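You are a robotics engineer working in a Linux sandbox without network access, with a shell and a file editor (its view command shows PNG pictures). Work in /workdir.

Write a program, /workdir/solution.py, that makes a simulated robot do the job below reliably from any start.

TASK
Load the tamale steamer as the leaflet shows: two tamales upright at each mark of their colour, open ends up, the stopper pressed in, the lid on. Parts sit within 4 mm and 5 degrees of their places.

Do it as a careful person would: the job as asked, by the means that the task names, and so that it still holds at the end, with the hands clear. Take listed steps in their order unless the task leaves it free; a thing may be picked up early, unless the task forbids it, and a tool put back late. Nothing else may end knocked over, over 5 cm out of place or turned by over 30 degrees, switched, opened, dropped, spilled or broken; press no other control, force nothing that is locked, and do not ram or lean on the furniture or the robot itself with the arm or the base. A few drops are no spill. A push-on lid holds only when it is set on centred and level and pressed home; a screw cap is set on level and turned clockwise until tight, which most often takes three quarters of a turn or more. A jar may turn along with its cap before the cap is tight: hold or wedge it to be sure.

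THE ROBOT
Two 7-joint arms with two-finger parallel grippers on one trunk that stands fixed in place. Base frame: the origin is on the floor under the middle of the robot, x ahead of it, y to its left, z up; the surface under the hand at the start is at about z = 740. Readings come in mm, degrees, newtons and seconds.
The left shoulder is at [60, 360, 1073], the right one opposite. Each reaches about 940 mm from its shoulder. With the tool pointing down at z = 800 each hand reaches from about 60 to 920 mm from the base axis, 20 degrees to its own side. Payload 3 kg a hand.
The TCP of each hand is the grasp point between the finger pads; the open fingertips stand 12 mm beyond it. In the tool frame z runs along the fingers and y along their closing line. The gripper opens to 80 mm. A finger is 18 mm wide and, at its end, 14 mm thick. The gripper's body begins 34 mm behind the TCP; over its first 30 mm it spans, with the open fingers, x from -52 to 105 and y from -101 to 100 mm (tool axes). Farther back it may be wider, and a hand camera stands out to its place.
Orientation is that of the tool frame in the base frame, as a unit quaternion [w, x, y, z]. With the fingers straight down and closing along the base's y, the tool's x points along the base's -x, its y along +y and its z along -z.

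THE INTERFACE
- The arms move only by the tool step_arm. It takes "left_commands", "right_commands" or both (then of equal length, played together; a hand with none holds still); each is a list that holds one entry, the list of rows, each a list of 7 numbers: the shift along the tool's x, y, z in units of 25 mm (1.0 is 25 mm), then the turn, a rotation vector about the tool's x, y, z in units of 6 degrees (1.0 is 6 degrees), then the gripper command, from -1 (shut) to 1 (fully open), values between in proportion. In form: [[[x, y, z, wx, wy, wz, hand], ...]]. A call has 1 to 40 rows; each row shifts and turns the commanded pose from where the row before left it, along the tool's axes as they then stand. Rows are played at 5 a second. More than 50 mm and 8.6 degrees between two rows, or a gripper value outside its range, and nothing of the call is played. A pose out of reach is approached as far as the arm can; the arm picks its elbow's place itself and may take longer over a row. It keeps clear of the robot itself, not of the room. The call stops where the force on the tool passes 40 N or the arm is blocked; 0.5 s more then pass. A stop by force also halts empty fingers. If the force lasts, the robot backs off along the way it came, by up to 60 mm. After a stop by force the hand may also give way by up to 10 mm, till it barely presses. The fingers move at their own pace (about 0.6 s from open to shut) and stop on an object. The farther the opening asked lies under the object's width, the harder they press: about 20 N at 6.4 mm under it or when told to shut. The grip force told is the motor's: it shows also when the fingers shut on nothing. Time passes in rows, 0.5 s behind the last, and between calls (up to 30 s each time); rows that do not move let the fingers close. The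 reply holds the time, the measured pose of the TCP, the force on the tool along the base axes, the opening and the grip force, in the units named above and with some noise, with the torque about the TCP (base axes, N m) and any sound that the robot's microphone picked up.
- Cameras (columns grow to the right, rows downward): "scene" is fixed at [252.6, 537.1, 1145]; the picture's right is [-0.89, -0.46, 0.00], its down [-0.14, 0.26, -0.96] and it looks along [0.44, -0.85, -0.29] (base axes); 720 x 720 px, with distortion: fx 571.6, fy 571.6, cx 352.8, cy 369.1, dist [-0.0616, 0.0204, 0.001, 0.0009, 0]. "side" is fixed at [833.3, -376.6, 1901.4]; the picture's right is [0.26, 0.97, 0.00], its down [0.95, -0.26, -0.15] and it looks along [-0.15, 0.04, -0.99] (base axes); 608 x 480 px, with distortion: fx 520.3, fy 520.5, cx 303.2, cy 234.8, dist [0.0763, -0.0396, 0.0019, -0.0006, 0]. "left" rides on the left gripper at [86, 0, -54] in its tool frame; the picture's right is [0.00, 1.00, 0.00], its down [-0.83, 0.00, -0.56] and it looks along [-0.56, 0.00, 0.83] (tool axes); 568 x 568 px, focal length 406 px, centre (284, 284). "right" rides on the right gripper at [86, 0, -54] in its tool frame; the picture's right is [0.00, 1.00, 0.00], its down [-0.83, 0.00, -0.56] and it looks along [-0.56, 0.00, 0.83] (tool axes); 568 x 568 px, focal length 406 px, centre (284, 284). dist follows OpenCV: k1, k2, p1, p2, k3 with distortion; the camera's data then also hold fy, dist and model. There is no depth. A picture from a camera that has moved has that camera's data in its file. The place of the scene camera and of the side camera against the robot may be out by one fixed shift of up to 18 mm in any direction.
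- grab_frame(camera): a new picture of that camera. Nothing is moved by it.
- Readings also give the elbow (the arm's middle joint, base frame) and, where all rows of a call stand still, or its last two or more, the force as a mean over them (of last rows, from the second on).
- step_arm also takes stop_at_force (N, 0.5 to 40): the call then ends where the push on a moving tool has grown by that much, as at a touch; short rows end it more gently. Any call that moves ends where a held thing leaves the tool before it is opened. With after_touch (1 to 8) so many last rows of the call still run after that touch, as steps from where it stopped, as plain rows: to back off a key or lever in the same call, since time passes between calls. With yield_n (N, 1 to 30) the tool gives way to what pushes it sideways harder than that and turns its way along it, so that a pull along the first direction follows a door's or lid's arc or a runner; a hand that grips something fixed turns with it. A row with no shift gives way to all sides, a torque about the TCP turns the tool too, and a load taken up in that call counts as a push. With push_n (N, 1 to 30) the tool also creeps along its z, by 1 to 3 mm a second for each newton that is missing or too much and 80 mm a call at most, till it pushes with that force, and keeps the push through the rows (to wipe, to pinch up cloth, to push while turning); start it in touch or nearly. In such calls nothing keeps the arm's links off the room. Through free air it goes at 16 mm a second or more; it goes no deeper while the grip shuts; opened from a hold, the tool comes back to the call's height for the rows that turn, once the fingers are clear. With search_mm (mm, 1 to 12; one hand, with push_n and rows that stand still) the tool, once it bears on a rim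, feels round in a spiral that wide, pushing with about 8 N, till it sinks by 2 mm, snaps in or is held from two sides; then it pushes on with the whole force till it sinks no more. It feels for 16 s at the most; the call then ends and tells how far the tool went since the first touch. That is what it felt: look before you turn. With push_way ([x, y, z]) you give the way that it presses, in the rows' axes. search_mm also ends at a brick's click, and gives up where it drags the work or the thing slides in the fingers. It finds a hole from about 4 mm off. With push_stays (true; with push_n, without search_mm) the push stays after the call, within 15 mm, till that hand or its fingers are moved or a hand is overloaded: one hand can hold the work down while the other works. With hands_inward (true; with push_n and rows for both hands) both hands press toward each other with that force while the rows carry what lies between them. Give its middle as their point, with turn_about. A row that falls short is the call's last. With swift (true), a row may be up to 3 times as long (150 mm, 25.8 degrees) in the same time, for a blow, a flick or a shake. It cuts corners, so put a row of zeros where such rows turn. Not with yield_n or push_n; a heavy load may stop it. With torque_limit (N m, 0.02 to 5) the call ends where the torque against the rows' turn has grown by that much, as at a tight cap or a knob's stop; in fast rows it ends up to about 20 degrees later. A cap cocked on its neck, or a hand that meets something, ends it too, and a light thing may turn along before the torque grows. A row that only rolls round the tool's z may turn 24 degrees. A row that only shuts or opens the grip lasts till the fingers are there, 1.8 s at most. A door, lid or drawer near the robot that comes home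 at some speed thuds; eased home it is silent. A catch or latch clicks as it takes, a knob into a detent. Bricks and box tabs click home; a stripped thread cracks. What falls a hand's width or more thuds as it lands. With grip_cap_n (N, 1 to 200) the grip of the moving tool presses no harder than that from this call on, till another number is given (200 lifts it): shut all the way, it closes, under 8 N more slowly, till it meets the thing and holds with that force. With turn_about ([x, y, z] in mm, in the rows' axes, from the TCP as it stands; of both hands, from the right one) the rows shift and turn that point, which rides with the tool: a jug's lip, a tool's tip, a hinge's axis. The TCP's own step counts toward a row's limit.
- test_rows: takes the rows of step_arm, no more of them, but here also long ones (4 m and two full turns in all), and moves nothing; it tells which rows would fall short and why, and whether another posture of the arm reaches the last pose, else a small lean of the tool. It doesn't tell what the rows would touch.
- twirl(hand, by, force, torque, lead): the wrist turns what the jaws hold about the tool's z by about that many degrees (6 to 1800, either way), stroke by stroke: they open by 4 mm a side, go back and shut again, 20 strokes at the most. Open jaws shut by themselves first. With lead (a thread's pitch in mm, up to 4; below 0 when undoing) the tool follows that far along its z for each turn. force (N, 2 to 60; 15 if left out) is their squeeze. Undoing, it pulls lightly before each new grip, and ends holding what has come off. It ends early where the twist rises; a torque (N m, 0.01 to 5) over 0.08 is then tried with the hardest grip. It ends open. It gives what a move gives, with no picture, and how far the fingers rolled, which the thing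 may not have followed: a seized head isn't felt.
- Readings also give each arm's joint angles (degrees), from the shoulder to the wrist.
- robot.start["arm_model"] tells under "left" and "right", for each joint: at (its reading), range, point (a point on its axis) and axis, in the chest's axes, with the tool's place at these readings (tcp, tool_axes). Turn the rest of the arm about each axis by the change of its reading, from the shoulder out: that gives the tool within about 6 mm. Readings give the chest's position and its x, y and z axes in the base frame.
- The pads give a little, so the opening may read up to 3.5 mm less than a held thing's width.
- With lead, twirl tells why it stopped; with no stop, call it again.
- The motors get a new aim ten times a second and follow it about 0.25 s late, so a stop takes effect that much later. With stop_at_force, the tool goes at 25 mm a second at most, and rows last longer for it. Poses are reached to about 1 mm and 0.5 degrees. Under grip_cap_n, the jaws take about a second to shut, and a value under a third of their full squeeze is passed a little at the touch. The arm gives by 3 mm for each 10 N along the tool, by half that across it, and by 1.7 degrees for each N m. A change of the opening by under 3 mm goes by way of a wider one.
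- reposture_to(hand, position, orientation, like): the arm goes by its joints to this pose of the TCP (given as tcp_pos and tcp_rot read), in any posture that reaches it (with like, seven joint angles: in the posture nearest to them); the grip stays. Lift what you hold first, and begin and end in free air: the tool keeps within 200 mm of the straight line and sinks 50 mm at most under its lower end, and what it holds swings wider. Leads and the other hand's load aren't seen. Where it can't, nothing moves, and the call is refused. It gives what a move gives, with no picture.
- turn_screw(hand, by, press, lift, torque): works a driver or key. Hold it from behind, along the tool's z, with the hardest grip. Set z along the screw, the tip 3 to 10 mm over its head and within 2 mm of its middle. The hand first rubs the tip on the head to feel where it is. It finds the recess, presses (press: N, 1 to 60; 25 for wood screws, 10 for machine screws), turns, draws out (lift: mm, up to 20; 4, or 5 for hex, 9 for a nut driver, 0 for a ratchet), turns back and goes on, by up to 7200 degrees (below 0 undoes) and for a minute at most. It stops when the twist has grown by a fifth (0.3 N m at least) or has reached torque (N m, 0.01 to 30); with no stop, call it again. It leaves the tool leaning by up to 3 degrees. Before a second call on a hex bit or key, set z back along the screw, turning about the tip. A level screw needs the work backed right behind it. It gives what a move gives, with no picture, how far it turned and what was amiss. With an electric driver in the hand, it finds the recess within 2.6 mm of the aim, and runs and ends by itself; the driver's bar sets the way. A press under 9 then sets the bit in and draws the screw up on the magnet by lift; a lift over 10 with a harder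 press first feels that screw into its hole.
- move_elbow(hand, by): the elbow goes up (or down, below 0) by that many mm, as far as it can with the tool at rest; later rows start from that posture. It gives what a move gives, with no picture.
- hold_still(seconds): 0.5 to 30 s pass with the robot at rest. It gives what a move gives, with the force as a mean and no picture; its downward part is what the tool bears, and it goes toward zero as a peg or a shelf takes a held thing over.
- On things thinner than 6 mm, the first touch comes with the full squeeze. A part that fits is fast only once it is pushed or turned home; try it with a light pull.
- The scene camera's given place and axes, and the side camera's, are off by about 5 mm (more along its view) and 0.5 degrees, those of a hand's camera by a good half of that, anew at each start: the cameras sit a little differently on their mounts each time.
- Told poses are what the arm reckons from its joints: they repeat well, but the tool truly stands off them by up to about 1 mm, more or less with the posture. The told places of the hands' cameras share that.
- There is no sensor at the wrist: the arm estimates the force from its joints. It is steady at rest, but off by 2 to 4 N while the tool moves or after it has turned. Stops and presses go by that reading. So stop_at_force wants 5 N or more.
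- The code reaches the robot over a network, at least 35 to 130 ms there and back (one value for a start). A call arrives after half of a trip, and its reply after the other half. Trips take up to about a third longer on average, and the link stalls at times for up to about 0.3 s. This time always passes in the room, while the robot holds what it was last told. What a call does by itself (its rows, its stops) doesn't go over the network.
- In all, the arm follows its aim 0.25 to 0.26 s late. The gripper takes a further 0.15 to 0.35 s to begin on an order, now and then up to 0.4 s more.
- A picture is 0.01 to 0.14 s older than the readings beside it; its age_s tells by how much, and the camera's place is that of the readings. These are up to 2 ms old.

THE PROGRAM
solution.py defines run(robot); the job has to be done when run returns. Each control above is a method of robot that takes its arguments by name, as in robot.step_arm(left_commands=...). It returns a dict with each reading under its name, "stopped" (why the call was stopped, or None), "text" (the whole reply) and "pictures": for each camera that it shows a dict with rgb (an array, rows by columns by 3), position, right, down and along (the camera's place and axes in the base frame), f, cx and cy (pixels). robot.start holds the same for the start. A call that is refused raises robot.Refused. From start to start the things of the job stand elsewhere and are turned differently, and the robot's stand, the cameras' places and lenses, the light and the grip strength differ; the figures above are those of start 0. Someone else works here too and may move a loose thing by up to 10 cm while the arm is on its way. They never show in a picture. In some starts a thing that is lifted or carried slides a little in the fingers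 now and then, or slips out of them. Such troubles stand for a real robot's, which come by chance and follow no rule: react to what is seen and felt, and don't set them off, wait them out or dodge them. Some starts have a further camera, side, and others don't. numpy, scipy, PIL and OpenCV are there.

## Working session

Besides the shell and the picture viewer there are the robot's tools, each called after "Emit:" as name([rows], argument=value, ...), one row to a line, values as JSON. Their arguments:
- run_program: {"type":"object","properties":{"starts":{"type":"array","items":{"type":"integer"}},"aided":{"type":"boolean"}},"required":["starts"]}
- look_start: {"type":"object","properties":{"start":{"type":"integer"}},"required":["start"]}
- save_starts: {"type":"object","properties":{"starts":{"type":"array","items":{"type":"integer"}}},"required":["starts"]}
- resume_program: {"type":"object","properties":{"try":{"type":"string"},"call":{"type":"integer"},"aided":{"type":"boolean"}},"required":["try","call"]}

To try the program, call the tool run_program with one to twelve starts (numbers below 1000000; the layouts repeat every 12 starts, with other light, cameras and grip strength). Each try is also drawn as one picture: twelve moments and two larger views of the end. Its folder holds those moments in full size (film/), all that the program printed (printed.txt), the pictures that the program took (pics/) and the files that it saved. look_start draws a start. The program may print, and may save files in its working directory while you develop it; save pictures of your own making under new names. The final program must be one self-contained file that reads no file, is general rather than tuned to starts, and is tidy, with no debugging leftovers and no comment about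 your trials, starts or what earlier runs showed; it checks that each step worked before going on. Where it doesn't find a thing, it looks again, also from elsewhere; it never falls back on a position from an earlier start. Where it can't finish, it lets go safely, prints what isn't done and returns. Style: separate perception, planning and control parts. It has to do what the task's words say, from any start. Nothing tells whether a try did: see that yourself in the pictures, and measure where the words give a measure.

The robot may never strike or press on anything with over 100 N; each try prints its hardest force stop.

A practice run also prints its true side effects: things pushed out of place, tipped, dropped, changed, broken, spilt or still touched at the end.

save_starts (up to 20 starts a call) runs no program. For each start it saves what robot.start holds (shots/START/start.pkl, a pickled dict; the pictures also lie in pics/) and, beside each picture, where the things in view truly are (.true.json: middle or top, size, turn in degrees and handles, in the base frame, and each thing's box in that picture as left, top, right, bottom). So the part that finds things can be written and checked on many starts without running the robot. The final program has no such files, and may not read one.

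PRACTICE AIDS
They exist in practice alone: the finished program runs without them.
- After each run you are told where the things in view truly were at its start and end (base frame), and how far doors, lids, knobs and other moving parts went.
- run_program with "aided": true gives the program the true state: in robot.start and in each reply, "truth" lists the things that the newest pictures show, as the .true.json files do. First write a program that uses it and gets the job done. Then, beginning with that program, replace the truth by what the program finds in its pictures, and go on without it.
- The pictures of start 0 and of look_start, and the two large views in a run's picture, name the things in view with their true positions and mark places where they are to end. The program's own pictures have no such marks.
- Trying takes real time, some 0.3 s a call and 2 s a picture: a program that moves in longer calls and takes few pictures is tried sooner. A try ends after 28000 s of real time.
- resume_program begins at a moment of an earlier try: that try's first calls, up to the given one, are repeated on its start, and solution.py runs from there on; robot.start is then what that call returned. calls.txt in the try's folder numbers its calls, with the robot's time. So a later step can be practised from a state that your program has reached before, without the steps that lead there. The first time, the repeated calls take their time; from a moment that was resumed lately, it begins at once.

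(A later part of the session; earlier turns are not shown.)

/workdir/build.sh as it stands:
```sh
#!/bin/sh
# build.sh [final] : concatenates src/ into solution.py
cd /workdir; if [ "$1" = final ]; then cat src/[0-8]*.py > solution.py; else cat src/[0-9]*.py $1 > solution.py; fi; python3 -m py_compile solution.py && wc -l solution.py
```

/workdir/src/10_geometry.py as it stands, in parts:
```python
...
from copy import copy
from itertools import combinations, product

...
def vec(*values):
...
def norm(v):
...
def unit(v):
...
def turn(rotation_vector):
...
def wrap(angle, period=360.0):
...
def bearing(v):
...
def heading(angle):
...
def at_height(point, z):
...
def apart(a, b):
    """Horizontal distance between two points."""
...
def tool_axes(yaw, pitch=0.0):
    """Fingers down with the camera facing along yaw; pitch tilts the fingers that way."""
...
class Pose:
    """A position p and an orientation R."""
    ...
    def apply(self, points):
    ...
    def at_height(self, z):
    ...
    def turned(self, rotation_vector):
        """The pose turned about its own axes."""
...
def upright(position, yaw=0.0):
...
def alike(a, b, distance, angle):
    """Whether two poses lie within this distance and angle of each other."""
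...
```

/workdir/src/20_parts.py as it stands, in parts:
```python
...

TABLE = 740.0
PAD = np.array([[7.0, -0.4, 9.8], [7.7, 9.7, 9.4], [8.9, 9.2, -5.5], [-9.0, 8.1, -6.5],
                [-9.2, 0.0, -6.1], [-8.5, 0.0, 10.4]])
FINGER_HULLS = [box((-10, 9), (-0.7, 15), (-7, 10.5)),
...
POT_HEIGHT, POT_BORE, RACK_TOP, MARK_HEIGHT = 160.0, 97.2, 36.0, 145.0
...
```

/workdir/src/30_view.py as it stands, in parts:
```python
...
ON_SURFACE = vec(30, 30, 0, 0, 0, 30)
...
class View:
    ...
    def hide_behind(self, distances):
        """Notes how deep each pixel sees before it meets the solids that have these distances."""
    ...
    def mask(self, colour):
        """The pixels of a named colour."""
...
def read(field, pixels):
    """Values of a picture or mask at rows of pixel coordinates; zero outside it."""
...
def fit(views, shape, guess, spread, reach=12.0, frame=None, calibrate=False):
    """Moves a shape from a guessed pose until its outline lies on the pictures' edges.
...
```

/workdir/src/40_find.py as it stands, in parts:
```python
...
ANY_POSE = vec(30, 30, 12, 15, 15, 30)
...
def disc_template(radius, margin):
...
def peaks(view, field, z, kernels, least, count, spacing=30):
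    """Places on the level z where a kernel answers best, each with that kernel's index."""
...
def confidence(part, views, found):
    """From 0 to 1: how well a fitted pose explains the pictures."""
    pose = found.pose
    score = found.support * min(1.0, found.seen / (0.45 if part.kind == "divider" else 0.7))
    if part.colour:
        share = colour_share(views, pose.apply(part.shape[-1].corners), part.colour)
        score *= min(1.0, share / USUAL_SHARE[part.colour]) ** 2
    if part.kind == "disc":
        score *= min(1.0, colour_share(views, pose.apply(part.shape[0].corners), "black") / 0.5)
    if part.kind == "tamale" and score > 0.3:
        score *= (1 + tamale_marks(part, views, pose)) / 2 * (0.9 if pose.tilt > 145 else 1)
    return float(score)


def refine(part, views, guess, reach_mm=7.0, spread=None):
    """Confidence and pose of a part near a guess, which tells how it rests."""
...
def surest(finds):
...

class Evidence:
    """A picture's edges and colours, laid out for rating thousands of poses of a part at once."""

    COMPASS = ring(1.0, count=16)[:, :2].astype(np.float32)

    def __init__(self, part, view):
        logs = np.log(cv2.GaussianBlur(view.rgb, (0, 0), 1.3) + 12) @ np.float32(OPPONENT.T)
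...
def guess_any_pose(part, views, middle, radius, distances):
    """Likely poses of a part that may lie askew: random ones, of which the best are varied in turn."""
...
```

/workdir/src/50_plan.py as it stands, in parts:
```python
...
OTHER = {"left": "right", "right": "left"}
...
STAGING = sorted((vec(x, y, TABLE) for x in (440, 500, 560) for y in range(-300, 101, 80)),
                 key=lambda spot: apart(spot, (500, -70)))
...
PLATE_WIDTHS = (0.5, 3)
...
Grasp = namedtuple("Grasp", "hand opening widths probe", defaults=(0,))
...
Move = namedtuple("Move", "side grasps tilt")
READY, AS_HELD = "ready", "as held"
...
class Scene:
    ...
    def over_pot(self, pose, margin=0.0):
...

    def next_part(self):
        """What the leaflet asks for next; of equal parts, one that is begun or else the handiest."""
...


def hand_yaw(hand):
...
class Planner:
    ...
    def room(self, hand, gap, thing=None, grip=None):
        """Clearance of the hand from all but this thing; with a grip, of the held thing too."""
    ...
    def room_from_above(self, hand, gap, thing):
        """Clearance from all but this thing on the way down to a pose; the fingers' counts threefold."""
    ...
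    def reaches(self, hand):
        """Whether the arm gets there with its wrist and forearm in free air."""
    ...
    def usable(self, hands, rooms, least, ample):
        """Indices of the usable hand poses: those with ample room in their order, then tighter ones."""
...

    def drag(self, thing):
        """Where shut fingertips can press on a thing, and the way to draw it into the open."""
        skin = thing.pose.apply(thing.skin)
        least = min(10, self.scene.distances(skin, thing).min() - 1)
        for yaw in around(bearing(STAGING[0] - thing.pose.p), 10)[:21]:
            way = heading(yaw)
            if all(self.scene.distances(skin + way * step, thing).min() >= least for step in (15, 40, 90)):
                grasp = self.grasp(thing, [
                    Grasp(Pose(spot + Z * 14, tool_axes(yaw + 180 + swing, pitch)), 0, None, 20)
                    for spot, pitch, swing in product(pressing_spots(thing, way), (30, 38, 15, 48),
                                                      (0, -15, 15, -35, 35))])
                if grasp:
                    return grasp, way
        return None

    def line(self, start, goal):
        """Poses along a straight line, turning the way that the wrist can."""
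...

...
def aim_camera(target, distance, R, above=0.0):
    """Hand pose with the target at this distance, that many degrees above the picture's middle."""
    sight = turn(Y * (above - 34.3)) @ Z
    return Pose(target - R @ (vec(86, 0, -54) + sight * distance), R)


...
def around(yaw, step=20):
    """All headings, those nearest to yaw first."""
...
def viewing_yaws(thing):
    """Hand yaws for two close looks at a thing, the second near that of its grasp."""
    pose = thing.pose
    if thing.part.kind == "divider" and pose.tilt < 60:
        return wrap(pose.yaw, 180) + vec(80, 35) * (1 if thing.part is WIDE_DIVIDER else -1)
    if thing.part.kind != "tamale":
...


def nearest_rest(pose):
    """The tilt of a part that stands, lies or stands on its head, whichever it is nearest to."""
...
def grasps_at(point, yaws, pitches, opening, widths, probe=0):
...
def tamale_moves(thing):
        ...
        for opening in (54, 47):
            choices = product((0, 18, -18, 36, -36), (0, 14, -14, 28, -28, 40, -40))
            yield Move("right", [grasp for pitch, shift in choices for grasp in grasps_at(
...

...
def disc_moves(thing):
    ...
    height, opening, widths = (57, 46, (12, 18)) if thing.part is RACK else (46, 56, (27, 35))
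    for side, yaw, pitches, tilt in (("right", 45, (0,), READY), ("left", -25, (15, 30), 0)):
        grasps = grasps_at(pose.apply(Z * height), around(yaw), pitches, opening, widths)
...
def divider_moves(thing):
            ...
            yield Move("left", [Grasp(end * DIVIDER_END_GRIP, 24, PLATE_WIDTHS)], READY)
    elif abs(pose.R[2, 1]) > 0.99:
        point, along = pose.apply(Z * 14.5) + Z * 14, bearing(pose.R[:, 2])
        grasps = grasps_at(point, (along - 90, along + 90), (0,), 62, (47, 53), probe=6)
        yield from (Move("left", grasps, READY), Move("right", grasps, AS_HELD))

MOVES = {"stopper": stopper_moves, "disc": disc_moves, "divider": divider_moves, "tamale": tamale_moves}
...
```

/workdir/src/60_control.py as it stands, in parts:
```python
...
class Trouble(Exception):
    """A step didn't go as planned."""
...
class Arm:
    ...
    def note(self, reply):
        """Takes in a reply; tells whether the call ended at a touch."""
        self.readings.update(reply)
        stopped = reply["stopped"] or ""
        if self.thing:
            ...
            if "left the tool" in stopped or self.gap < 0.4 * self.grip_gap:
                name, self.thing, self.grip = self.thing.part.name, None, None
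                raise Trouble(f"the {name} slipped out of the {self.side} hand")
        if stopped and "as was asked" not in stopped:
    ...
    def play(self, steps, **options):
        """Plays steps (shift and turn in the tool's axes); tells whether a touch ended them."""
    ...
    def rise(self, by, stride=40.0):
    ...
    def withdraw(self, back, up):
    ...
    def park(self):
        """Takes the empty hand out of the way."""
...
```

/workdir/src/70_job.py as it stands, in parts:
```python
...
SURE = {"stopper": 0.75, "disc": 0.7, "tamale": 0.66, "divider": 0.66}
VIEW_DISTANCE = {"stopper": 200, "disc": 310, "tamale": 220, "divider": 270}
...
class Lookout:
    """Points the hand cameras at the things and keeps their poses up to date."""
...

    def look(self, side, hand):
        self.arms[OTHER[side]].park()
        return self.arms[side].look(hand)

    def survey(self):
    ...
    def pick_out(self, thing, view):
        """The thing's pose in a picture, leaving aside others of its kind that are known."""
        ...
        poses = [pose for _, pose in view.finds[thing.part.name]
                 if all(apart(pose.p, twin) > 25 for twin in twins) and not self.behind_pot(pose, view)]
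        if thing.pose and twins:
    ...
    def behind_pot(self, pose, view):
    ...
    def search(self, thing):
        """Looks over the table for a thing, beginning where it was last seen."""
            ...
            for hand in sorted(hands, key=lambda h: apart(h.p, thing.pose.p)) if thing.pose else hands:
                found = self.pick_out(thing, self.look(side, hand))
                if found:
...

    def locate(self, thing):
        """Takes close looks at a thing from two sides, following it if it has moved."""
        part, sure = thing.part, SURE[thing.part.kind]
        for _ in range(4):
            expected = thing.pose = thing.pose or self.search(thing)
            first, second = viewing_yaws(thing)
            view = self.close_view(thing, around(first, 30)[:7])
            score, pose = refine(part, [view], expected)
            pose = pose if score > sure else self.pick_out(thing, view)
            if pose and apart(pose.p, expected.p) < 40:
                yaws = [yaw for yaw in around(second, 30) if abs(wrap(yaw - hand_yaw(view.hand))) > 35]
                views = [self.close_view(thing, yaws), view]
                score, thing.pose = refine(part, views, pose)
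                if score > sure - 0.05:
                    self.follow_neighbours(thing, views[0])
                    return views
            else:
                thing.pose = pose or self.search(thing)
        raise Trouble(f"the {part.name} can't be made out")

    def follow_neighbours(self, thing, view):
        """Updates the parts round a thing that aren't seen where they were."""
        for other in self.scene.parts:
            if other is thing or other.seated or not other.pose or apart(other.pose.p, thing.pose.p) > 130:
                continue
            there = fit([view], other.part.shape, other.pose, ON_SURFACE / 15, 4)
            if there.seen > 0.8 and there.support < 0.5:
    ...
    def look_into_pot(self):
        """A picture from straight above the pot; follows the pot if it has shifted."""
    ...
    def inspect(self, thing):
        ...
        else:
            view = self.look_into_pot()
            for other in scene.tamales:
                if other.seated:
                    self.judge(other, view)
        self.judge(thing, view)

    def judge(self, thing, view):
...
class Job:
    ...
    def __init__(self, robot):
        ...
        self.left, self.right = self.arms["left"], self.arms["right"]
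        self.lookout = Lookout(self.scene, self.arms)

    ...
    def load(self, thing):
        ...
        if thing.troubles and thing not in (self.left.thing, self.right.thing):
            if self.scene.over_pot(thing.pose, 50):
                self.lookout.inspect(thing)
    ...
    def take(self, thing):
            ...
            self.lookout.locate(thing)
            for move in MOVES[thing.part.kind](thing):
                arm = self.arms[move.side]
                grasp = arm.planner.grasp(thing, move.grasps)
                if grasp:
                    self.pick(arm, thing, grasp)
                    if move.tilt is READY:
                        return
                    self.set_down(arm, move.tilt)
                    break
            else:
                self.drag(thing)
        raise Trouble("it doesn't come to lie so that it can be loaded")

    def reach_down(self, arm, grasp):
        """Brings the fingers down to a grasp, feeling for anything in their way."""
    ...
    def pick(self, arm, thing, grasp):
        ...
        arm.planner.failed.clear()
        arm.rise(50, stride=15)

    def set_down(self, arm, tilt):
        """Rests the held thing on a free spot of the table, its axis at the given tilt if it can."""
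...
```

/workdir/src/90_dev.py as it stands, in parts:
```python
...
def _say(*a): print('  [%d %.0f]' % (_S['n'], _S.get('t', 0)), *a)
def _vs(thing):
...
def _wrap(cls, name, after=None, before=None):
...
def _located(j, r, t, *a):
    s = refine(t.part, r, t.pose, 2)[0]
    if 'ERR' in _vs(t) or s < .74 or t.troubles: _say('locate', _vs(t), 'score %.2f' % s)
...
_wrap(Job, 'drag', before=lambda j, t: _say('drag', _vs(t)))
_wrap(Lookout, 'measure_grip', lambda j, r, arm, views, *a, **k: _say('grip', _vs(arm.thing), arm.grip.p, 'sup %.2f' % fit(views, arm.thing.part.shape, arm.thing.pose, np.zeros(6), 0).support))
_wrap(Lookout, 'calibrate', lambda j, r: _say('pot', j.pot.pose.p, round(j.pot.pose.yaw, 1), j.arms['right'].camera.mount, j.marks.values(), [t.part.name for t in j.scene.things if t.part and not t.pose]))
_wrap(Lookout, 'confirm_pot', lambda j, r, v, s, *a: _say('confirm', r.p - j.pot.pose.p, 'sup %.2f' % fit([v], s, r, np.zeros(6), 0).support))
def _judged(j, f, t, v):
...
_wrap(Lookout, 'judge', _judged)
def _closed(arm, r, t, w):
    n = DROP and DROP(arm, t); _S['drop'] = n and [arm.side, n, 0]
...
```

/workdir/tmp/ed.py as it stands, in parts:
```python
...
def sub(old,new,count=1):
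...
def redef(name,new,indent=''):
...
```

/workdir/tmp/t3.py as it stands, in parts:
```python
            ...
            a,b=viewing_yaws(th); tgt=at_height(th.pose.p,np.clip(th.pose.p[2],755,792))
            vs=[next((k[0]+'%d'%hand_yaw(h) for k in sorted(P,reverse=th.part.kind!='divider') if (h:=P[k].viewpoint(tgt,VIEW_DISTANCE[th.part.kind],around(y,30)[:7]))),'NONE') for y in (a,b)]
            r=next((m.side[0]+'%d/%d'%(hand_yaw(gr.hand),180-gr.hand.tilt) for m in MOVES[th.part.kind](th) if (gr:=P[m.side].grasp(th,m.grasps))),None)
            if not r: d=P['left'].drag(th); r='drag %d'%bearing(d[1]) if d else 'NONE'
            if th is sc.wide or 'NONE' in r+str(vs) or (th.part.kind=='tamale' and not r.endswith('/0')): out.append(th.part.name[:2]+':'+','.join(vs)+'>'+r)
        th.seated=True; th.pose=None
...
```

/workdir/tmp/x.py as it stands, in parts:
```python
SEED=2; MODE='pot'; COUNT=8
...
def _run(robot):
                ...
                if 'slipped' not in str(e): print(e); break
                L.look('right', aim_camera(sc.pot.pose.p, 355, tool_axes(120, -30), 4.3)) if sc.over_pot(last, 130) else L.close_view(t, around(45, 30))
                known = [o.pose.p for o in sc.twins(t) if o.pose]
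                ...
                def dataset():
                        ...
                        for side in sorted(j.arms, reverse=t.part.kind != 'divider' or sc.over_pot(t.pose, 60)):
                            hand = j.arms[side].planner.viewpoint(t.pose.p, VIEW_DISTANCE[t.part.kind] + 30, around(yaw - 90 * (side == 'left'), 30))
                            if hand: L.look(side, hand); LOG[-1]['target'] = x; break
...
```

View /workdir/tmp/m.png

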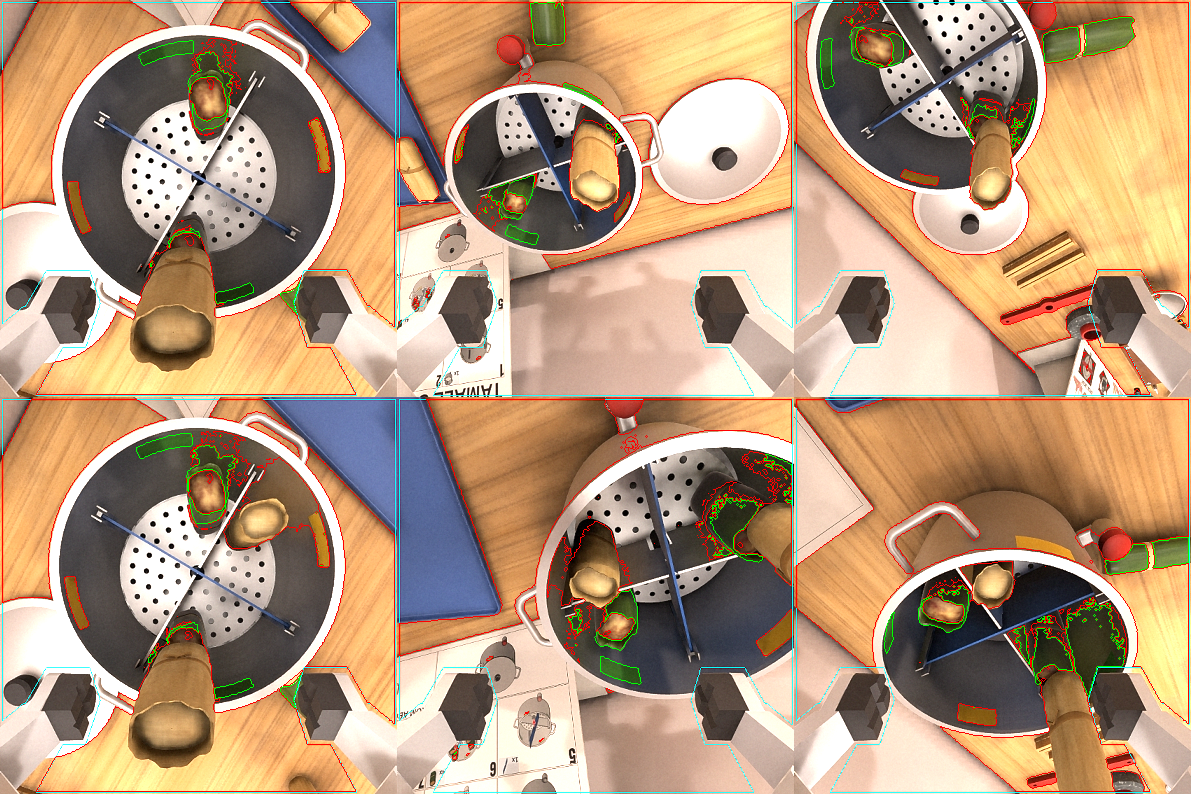

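```bash
cd /workdir/tmp && cat > e7.py <<'EOF'
from ed import *
sub('''class Evidence:''','''def as_seen_in_pot(part):
    return part._replace(kind="top", colour=None, shape=part.top)


def find_in_pot(part, views, pot, distances):
    """Confidence and pose of a tamale that stands or leans on the rack, found by its filling."""
    leans = [turn(heading(yaw) * tilt) for tilt in (12, 28) for yaw in range(0, 360, 60)] + [np.eye(3)]
    level, finds = TABLE + RACK_TOP + 100, []
    for place, _ in peaks(views[0], views[0].mask("warm"), level, [disc_template(13, 9)], 0.15, 30, 20):
        if apart(place, pot.p) < POT_BORE - 10 and distances(place[None])[0] > 4:
            for lean, yaw in product(leans, (0, 60, 120)):
                guess = Pose(place, lean) * upright(Z * -49, yaw)
                if distances(guess.apply(np.outer((-40, 0), Z))).min() > 6:
                    finds.append(refine(as_seen_in_pot(part), views, guess, spread=vec(6, 6, 3, 6, 6, 30)))
    return surest(finds)


class Evidence:''')
sub('''(0.45 if part.kind == "divider" else 0.7)''','''(0.45 if part.kind in ("divider", "top") else 0.7)''')
# planner
redef('viewpoint','''
    def viewpoint(self, thing, target, distance, yaws):
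        """A hand pose that shows the target from nearly overhead, if it can with nothing between."""
        pitches = (12, 0, 25) if self.scene.over_pot(thing.pose) else (0, 15, 30)
        for margin, pitch, farther, yaw in product((20, -np.inf), pitches, (0, 90), yaws):
            hand = aim_camera(target, distance + farther, tool_axes(yaw, pitch), 8)
            sight = np.linspace(target, hand.apply(CAMERA), 16)[5:]
            if (self.scene.distances(sight, thing, hollow=True).min() > margin
                    and self.room(hand, 80) > 20 and self.reaches(hand)):
                return hand
        return None
''','    ')
sub('vec(86, 0, -54) + sight','CAMERA + sight')
sub('TABLE = 740.0\n','TABLE = 740.0\nCAMERA = vec(86, 0, -54)\n')
redef('grasp','''
    def grasp(self, thing, candidates, least=3):
        """The best of these grasps, leaving out those that have failed twice."""
        fresh = [grasp for grasp in candidates
                 if sum(alike(grasp.hand, failed, 4, 8) for failed in self.failed) < 2]
        rooms = [self.room_from_above(grasp.hand, grasp.opening, thing) for grasp in fresh]
        return next((fresh[i] for i in self.usable([g.hand for g in fresh], rooms, least, 12)), None)
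''','    ')
s=open('/workdir/src/50_plan.py').read()
a=s.index('    def drag(self, thing):'); b=s.index('    def line(self'); open('/workdir/src/50_plan.py','w').write(s[:a]+s[b:])
redef('pressing_spots','''
def choose_move(planners, thing):
    """The best move and grasp for a thing; failing any with room, one that brushes its neighbours."""
    for least, move in product((3, -9), MOVES[thing.part.kind](thing)):
        grasp = planners[move.side].grasp(thing, move.grasps, least)
        if grasp:
            return move, grasp
    return None, None


def pressing_grasps(thing, way):
    """Poses from which shut fingertips feel for the top of a thing, to draw it this way."""
    column = thing.pose.p + way * 76 * (thing.part.kind == "disc") + np.outer(np.arange(80, -40, -1), Z)
    top = column[np.argmax(thing.distances(column) < 0.5)]
    yaws = [bearing(-way) + swing for swing in (0, -15, 15, -35, 35, -90, 90)]
    return grasps_at(top + Z * 28, yaws, (30, 38, 15, 0, 48), 0, None, probe=24)


def choose_drag(planners, scene, thing):
    """The hand, its pose and the shortest shift that frees a thing; else a shift into the open."""
    start, skin = thing.pose, thing.pose.apply(thing.skin)
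    least = min(8, scene.distances(skin, thing).min() - 1)
    ways = [heading(yaw) for yaw in around(bearing(STAGING[0] - start.p), 10)]
    shifts = [way * length for length, way in product((18, 35, 60, 100), ways)
              if all(scene.distances(skin + way * length * t, thing).min() >= least for t in (0.2, 0.5, 1))]

    def frees(shift):
        thing.pose = start + shift * 0.6
        free = any(planners[move.side].grasp(thing, move.grasps[:3]) for move in MOVES[thing.part.kind](thing))
        thing.pose = start
        return free

    for shift in chain(filter(frees, shifts), sorted(shifts, key=lambda shift: -shift @ ways[0])):
        for side, planner in planners.items():
            grasp = planner.grasp(thing, pressing_grasps(thing, unit(shift)))
            if grasp:
                return side, grasp, shift
    return None, None, None
''')
sub('import combinations, product','import chain, combinations, product')
sub('("left", -25, (15, 30), 0)','("left", -25, (30, 15), 0)')
sub('(0, 14, -14, 28, -28, 40, -40))','(0, 14, -14, 28, -28, 40, -40, 48, -48))')
sub('''    pose = thing.pose
    if pose.tilt < 60:
        for end''','''    pose = thing.pose
    if pose.tilt < 55:
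        for end''')
sub('''    elif abs(pose.R[2, 1]) > 0.99:
        point, along = pose.apply(Z * 14.5) + Z * 14, bearing(pose.R[:, 2])
        grasps = grasps_at(point, (along - 90, along + 90), (0,), 62, (47, 53), probe=6)
''','''        yield Move("right", [Grasp(pose * Pose((x, 0, z), tool_axes(yaw)), 24, PLATE_WIDTHS)
                             for z, x, yaw in product((37, 48), (16, 60, -60), (0, 180))], READY)
    elif abs(pose.R[2, 1]) > 0.85:
        face = Pose(pose.apply(Z * 14.5), pose.R).turned(X * -90 * np.sign(pose.R[2, 1]))
        grasps = [Grasp(face * Pose(Z * 14, tool_axes(yaw)), 62, (47, 53), 6) for yaw in (0, 180)]
''')
sub('''if thing.part.kind == "divider" and pose.tilt < 60:''','''if thing.part.kind == "divider" and pose.tilt < 55:''')
# control
sub('''        self.readings.update(reply)
        stopped''','''        before = self.pose
        self.readings.update(reply)
        stopped''')
sub('''                name, self.thing, self.grip = self.thing.part.name, None, None
                raise Trouble(f"the {name} slipped out of the {self.side} hand")''','''                back = before.p - self.pose.p
                self.thing.pose += unit(back) * min(norm(back) / 2, 60)
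                self.thing = self.grip = None
                raise Trouble(f"it slipped out of the {self.side} hand")''')
# lookout
redef('behind_pot','','    ')
sub(''' and not self.behind_pot(pose, view)]''',']')
sub('''    def look(self, side, hand):
        self.arms[OTHER[side]].park()
        return self.arms[side].look(hand)
''','''    def look(self, side, hand, for_loose_parts=False):
        self.arms[OTHER[side]].park()
        view = self.arms[side].look(hand)
        if for_loose_parts and self.pot.pose:
            view.hide_behind(self.scene.distances_from_steamer)
        return view
''')
sub('''    def next_part(self):''','''    def distances_from_steamer(self, points):
        return np.min([t.distances(points, True) for t in self.things if t.seated or t is self.pot], axis=0)

    def next_part(self):''')
sub('found = self.pick_out(thing, self.look(side, hand))','found = self.pick_out(thing, self.look(side, hand, thing is not self.pot))')
redef('close_view','''
    def search_round(self, thing):
        """Looks from three sides round the place where a part was last seen; it may lie askew."""
        views = []
        for yaw in (60, -20, 140):
            views.append(self.close_view(thing, around(yaw, 20), 100))
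            self.follow_neighbours(thing, views[-1], 220)
            if found := self.pick_out(thing, views[-1]):
                return found
        score, pose = self.make_out_askew(thing, views, 200)
        return pose if score > SURE[thing.part.kind] - 0.1 else None

    def make_out_askew(self, thing, views, radius):
        distances = partial(self.scene.distances, ignore=thing, hollow=True)
        finds = [refine(thing.part, views, guess, spread=ANY_POSE)
                 for guess in guess_any_pose(thing.part, views, thing.pose.p, radius, distances)]
        if thing.part.top and self.scene.over_pot(thing.pose, radius):
            finds.append(find_in_pot(thing.part, views, self.pot.pose, distances))
        return surest(find for find in finds if distances(find[1].p[None] + Z * 5)[0] > 0)

    def make_out(self, thing, views, pose):
        """Confidence and pose of a part near a pose, leaving that level only for good reason."""
        deep = thing.part.top and self.scene.over_pot(pose) and pose.tilt < 40 and pose.p[2] < TABLE + 100
        part = as_seen_in_pot(thing.part) if deep else thing.part
        as_before = refine(part, views, pose)
        free = refine(part, views, as_before[1], 5, ANY_POSE)
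        askew = abs(wrap(pose.tilt, 90)) > 2
        return free if len(views) > 1 and free[0] > as_before[0] + (0 if askew else 0.08) else as_before

    def close_view(self, thing, yaws, farther=0):
        """A picture of the place where a thing is thought to be, by a hand that gets there."""
        levels = (130, 190) if self.scene.over_pot(thing.pose, 15) else (15, 52)
        target = at_height(thing.pose.p, TABLE + np.clip(thing.pose.p[2] - TABLE, *levels))
        for side in sorted(self.arms, reverse=thing.part.kind != "divider"):
            distance = VIEW_DISTANCE[thing.part.kind] + farther * (levels[0] < 100)
            if hand := self.arms[side].planner.viewpoint(thing, target, distance, yaws):
                return self.look(side, hand, True)
        raise Trouble("neither hand gets a view of it")
''','    ')
redef('locate','''
    def locate(self, thing):
        """Takes close looks at a part from two sides, following it if it has moved."""
        sure = SURE[thing.part.kind]
        for attempt in range(4):
            expected = thing.pose = thing.pose or self.search(thing)
            first, second = viewing_yaws(thing)
            view = self.close_view(thing, around(first, 30)[:7])
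            score, pose = self.make_out(thing, [view], expected)
            pose = pose if score > sure - 0.15 * (attempt > 0) else self.pick_out(thing, view)
            thing.pose = pose or expected
            if pose and apart(pose.p, expected.p) > 40:
                continue
            if pose:
                yaws = [yaw for yaw in around(second, 30) if abs(wrap(yaw - hand_yaw(view.hand))) > 35]
                views = [self.close_view(thing, yaws), view]
                score, pose = self.make_out(thing, views, pose)
                if score < sure:
                    score, pose = surest([(score, pose), self.make_out_askew(thing, views, 60)])
                if score > sure - 0.08:
                    thing.pose = pose
                    self.follow_neighbours(thing, views[0], 130)
                    return views
            thing.pose = self.search_round(thing) or self.search(thing)
        raise Trouble("it can't be made out")
''','    ')
redef('follow_neighbours','''
    def follow_neighbours(self, thing, view, radius):
        """Updates the loose parts round a thing that aren't seen where they were."""
        for other in self.scene.parts:
            if other is thing or other.seated or not other.pose or apart(other.pose.p, thing.pose.p) > radius:
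                continue
            there = fit([view], other.part.shape, other.pose, ON_SURFACE / 15, 4)
            if there.seen > 0.8 and there.support < 0.5:
                other.pose = self.pick_out(other, view) or other.pose
''','    ')
sub('from itertools','from functools import partial\nfrom itertools')
sub('''            view = self.look_into_pot()
            for other in scene.tamales:
                if other.seated:
                    self.judge(other, view)
        self.judge(thing, view)
''','''            view = self.look_into_pot()
        self.judge(thing, view)
        for other in scene.tamales if thing.seated and thing in scene.tamales else ():
            if other.seated and other is not thing:
                self.judge(other, view)
''')
sub('self.scene.over_pot(thing.pose, 50)','self.scene.over_pot(thing.pose, 130)')
sub('''            for move in MOVES[thing.part.kind](thing):
                arm = self.arms[move.side]
                grasp = arm.planner.grasp(thing, move.grasps)
                if grasp:
                    self.pick(arm, thing, grasp)
                    if move.tilt is READY:
                        return
                    self.set_down(arm, move.tilt)
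                    break
            else:
                self.drag(thing)
''','''            move, grasp = choose_move(self.planners, thing)
            if move is None:
                self.drag(thing)
                continue
            self.pick(self.arms[move.side], thing, grasp)
            if move.tilt is READY:
                return
            self.set_down(self.arms[move.side], move.tilt)
''')
sub('''        self.lookout = Lookout(self.scene, self.arms)''','''        self.planners = {side: arm.planner for side, arm in self.arms.items()}
        self.lookout = Lookout(self.scene, self.arms)''')
redef('drag','''
    def drag(self, thing):
        """Draws a thing that no hand can grip into the open, with shut fingertips on its top."""
        side, grasp, shift = choose_drag(self.planners, self.scene, thing)
        if side is None or self.scene.over_pot(thing.pose):
            raise Trouble("it lies where no hand can grip it")
        arm = self.arms[side]
        self.reach_down(arm, grasp)
        stroke = np.concatenate([arm.pose.R.T @ unit(shift) * 4, np.zeros(3)])
        arm.play([np.zeros(6)] * 5 + [stroke] * round(norm(shift) / 4 + 1), push_n=8,
                 push_way=(-arm.pose.R[2]).tolist())
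        arm.withdraw(35, 35)
''','    ')
sub('''        arm.rise(50, stride=15)
''','''        arm.rise(max(50, 1030 - arm.pose.p[2]) if self.scene.over_pot(thing.pose) else 50, stride=15)
''')
sub("def _closed(","_wrap(Lookout, 'make_out_askew', lambda j, r, t, v, rad: _say('askew', rad, '%.2f' % r[0], r[1] and (r[1].p, round(r[1].tilt))))\ndef _closed(")
sub("s = refine(t.part, r, t.pose, 2)[0]","s = j.make_out(t, r, t.pose)[0]")
sub("""_wrap(Lookout, 'confirm_pot', lambda j, r, v, s, *a: _say(""","""_wrap(Lookout, 'confirm_pot', lambda j, r, v, s, *a: norm(r.p - j.pot.pose.p) > 2 and _say(""")
sub("""lambda j, r, arm, views, *a, **k: _say('grip'""","""lambda j, r, arm, views, *a, **k: ('ERR' in _vs(arm.thing) or arm.thing.troubles) and _say('grip'""")
EOF
python3 e7.py; sed -i "s/P\[k\].viewpoint(tgt/P[k].viewpoint(th,tgt/; s/d=P\['left'\].drag(th); r='drag %d'%bearing(d\[1\]) if d else 'NONE'/d=choose_drag(P,sc,th); r='drag %s %d %d'%(d[0],bearing(d[2]),norm(d[2])) if d[0] else 'NONE'/; s/th is sc.wide/th is sc.lid/" t3.py; python3 t3.py | cut -c1-120; cat > inj.py <<'EOF'

LIMIT = 3300
def DROP(arm, t):
    _rng = _S.setdefault('rng', np.random.default_rng(SEED + int(_S['job'].scene.lid.pose.p[0]) if _S['job'].scene.lid.pose else SEED))
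    pot = _S['job'].scene.pot.pose.p; k = t.part.kind; u = _rng.uniform()
    if t.troubles > 1 or _rng.uniform() > RATE[k]: return None
    if k == 'tamale' and nearest_rest(t.pose) == 0: return lambda p, s: apart(p, pot) < 55 + 90 * u and p[2] > 900
    if k == 'tamale' and t.pose.p[1] > -350: return None
    return lambda p, s: s > 40 + 330 * u
EOF
(echo "SEED=1; RATE=dict(stopper=.8,disc=.3,divider=.35,tamale=.45)"; cat inj.py) > x.py; cd ..; ./build.sh tmp/x.py
```

```text
0 li:r-25,r45>drag left 170 99 8s
1 li:r-25,r15>drag left 168 18 2s
2 li:r-25,r45>l-25/30 2s
3 co:r89,r169>r-11/17 li:r-25,r15>drag left 178 18 2s
4 li:r-25,r15>drag left 176 59 6s
5 li:r-25,r15>drag left -173 60 5s
6 li:r5,r45>l-25/30 2s
7 li:r-25,r45>drag left 170 18 2s
8 li:r-25,r15>drag left -173 35 4s
9 co:r87,r167>r-13/36 li:r-25,r15>drag left 176 35 3s
10 co:r102,r121>r1/36 li:r-25,r15>drag left -172 18 2s
11 co:r95,r175>r-5/17 li:r-25,r15>drag left 176 35 4s
1955 solution.py
```

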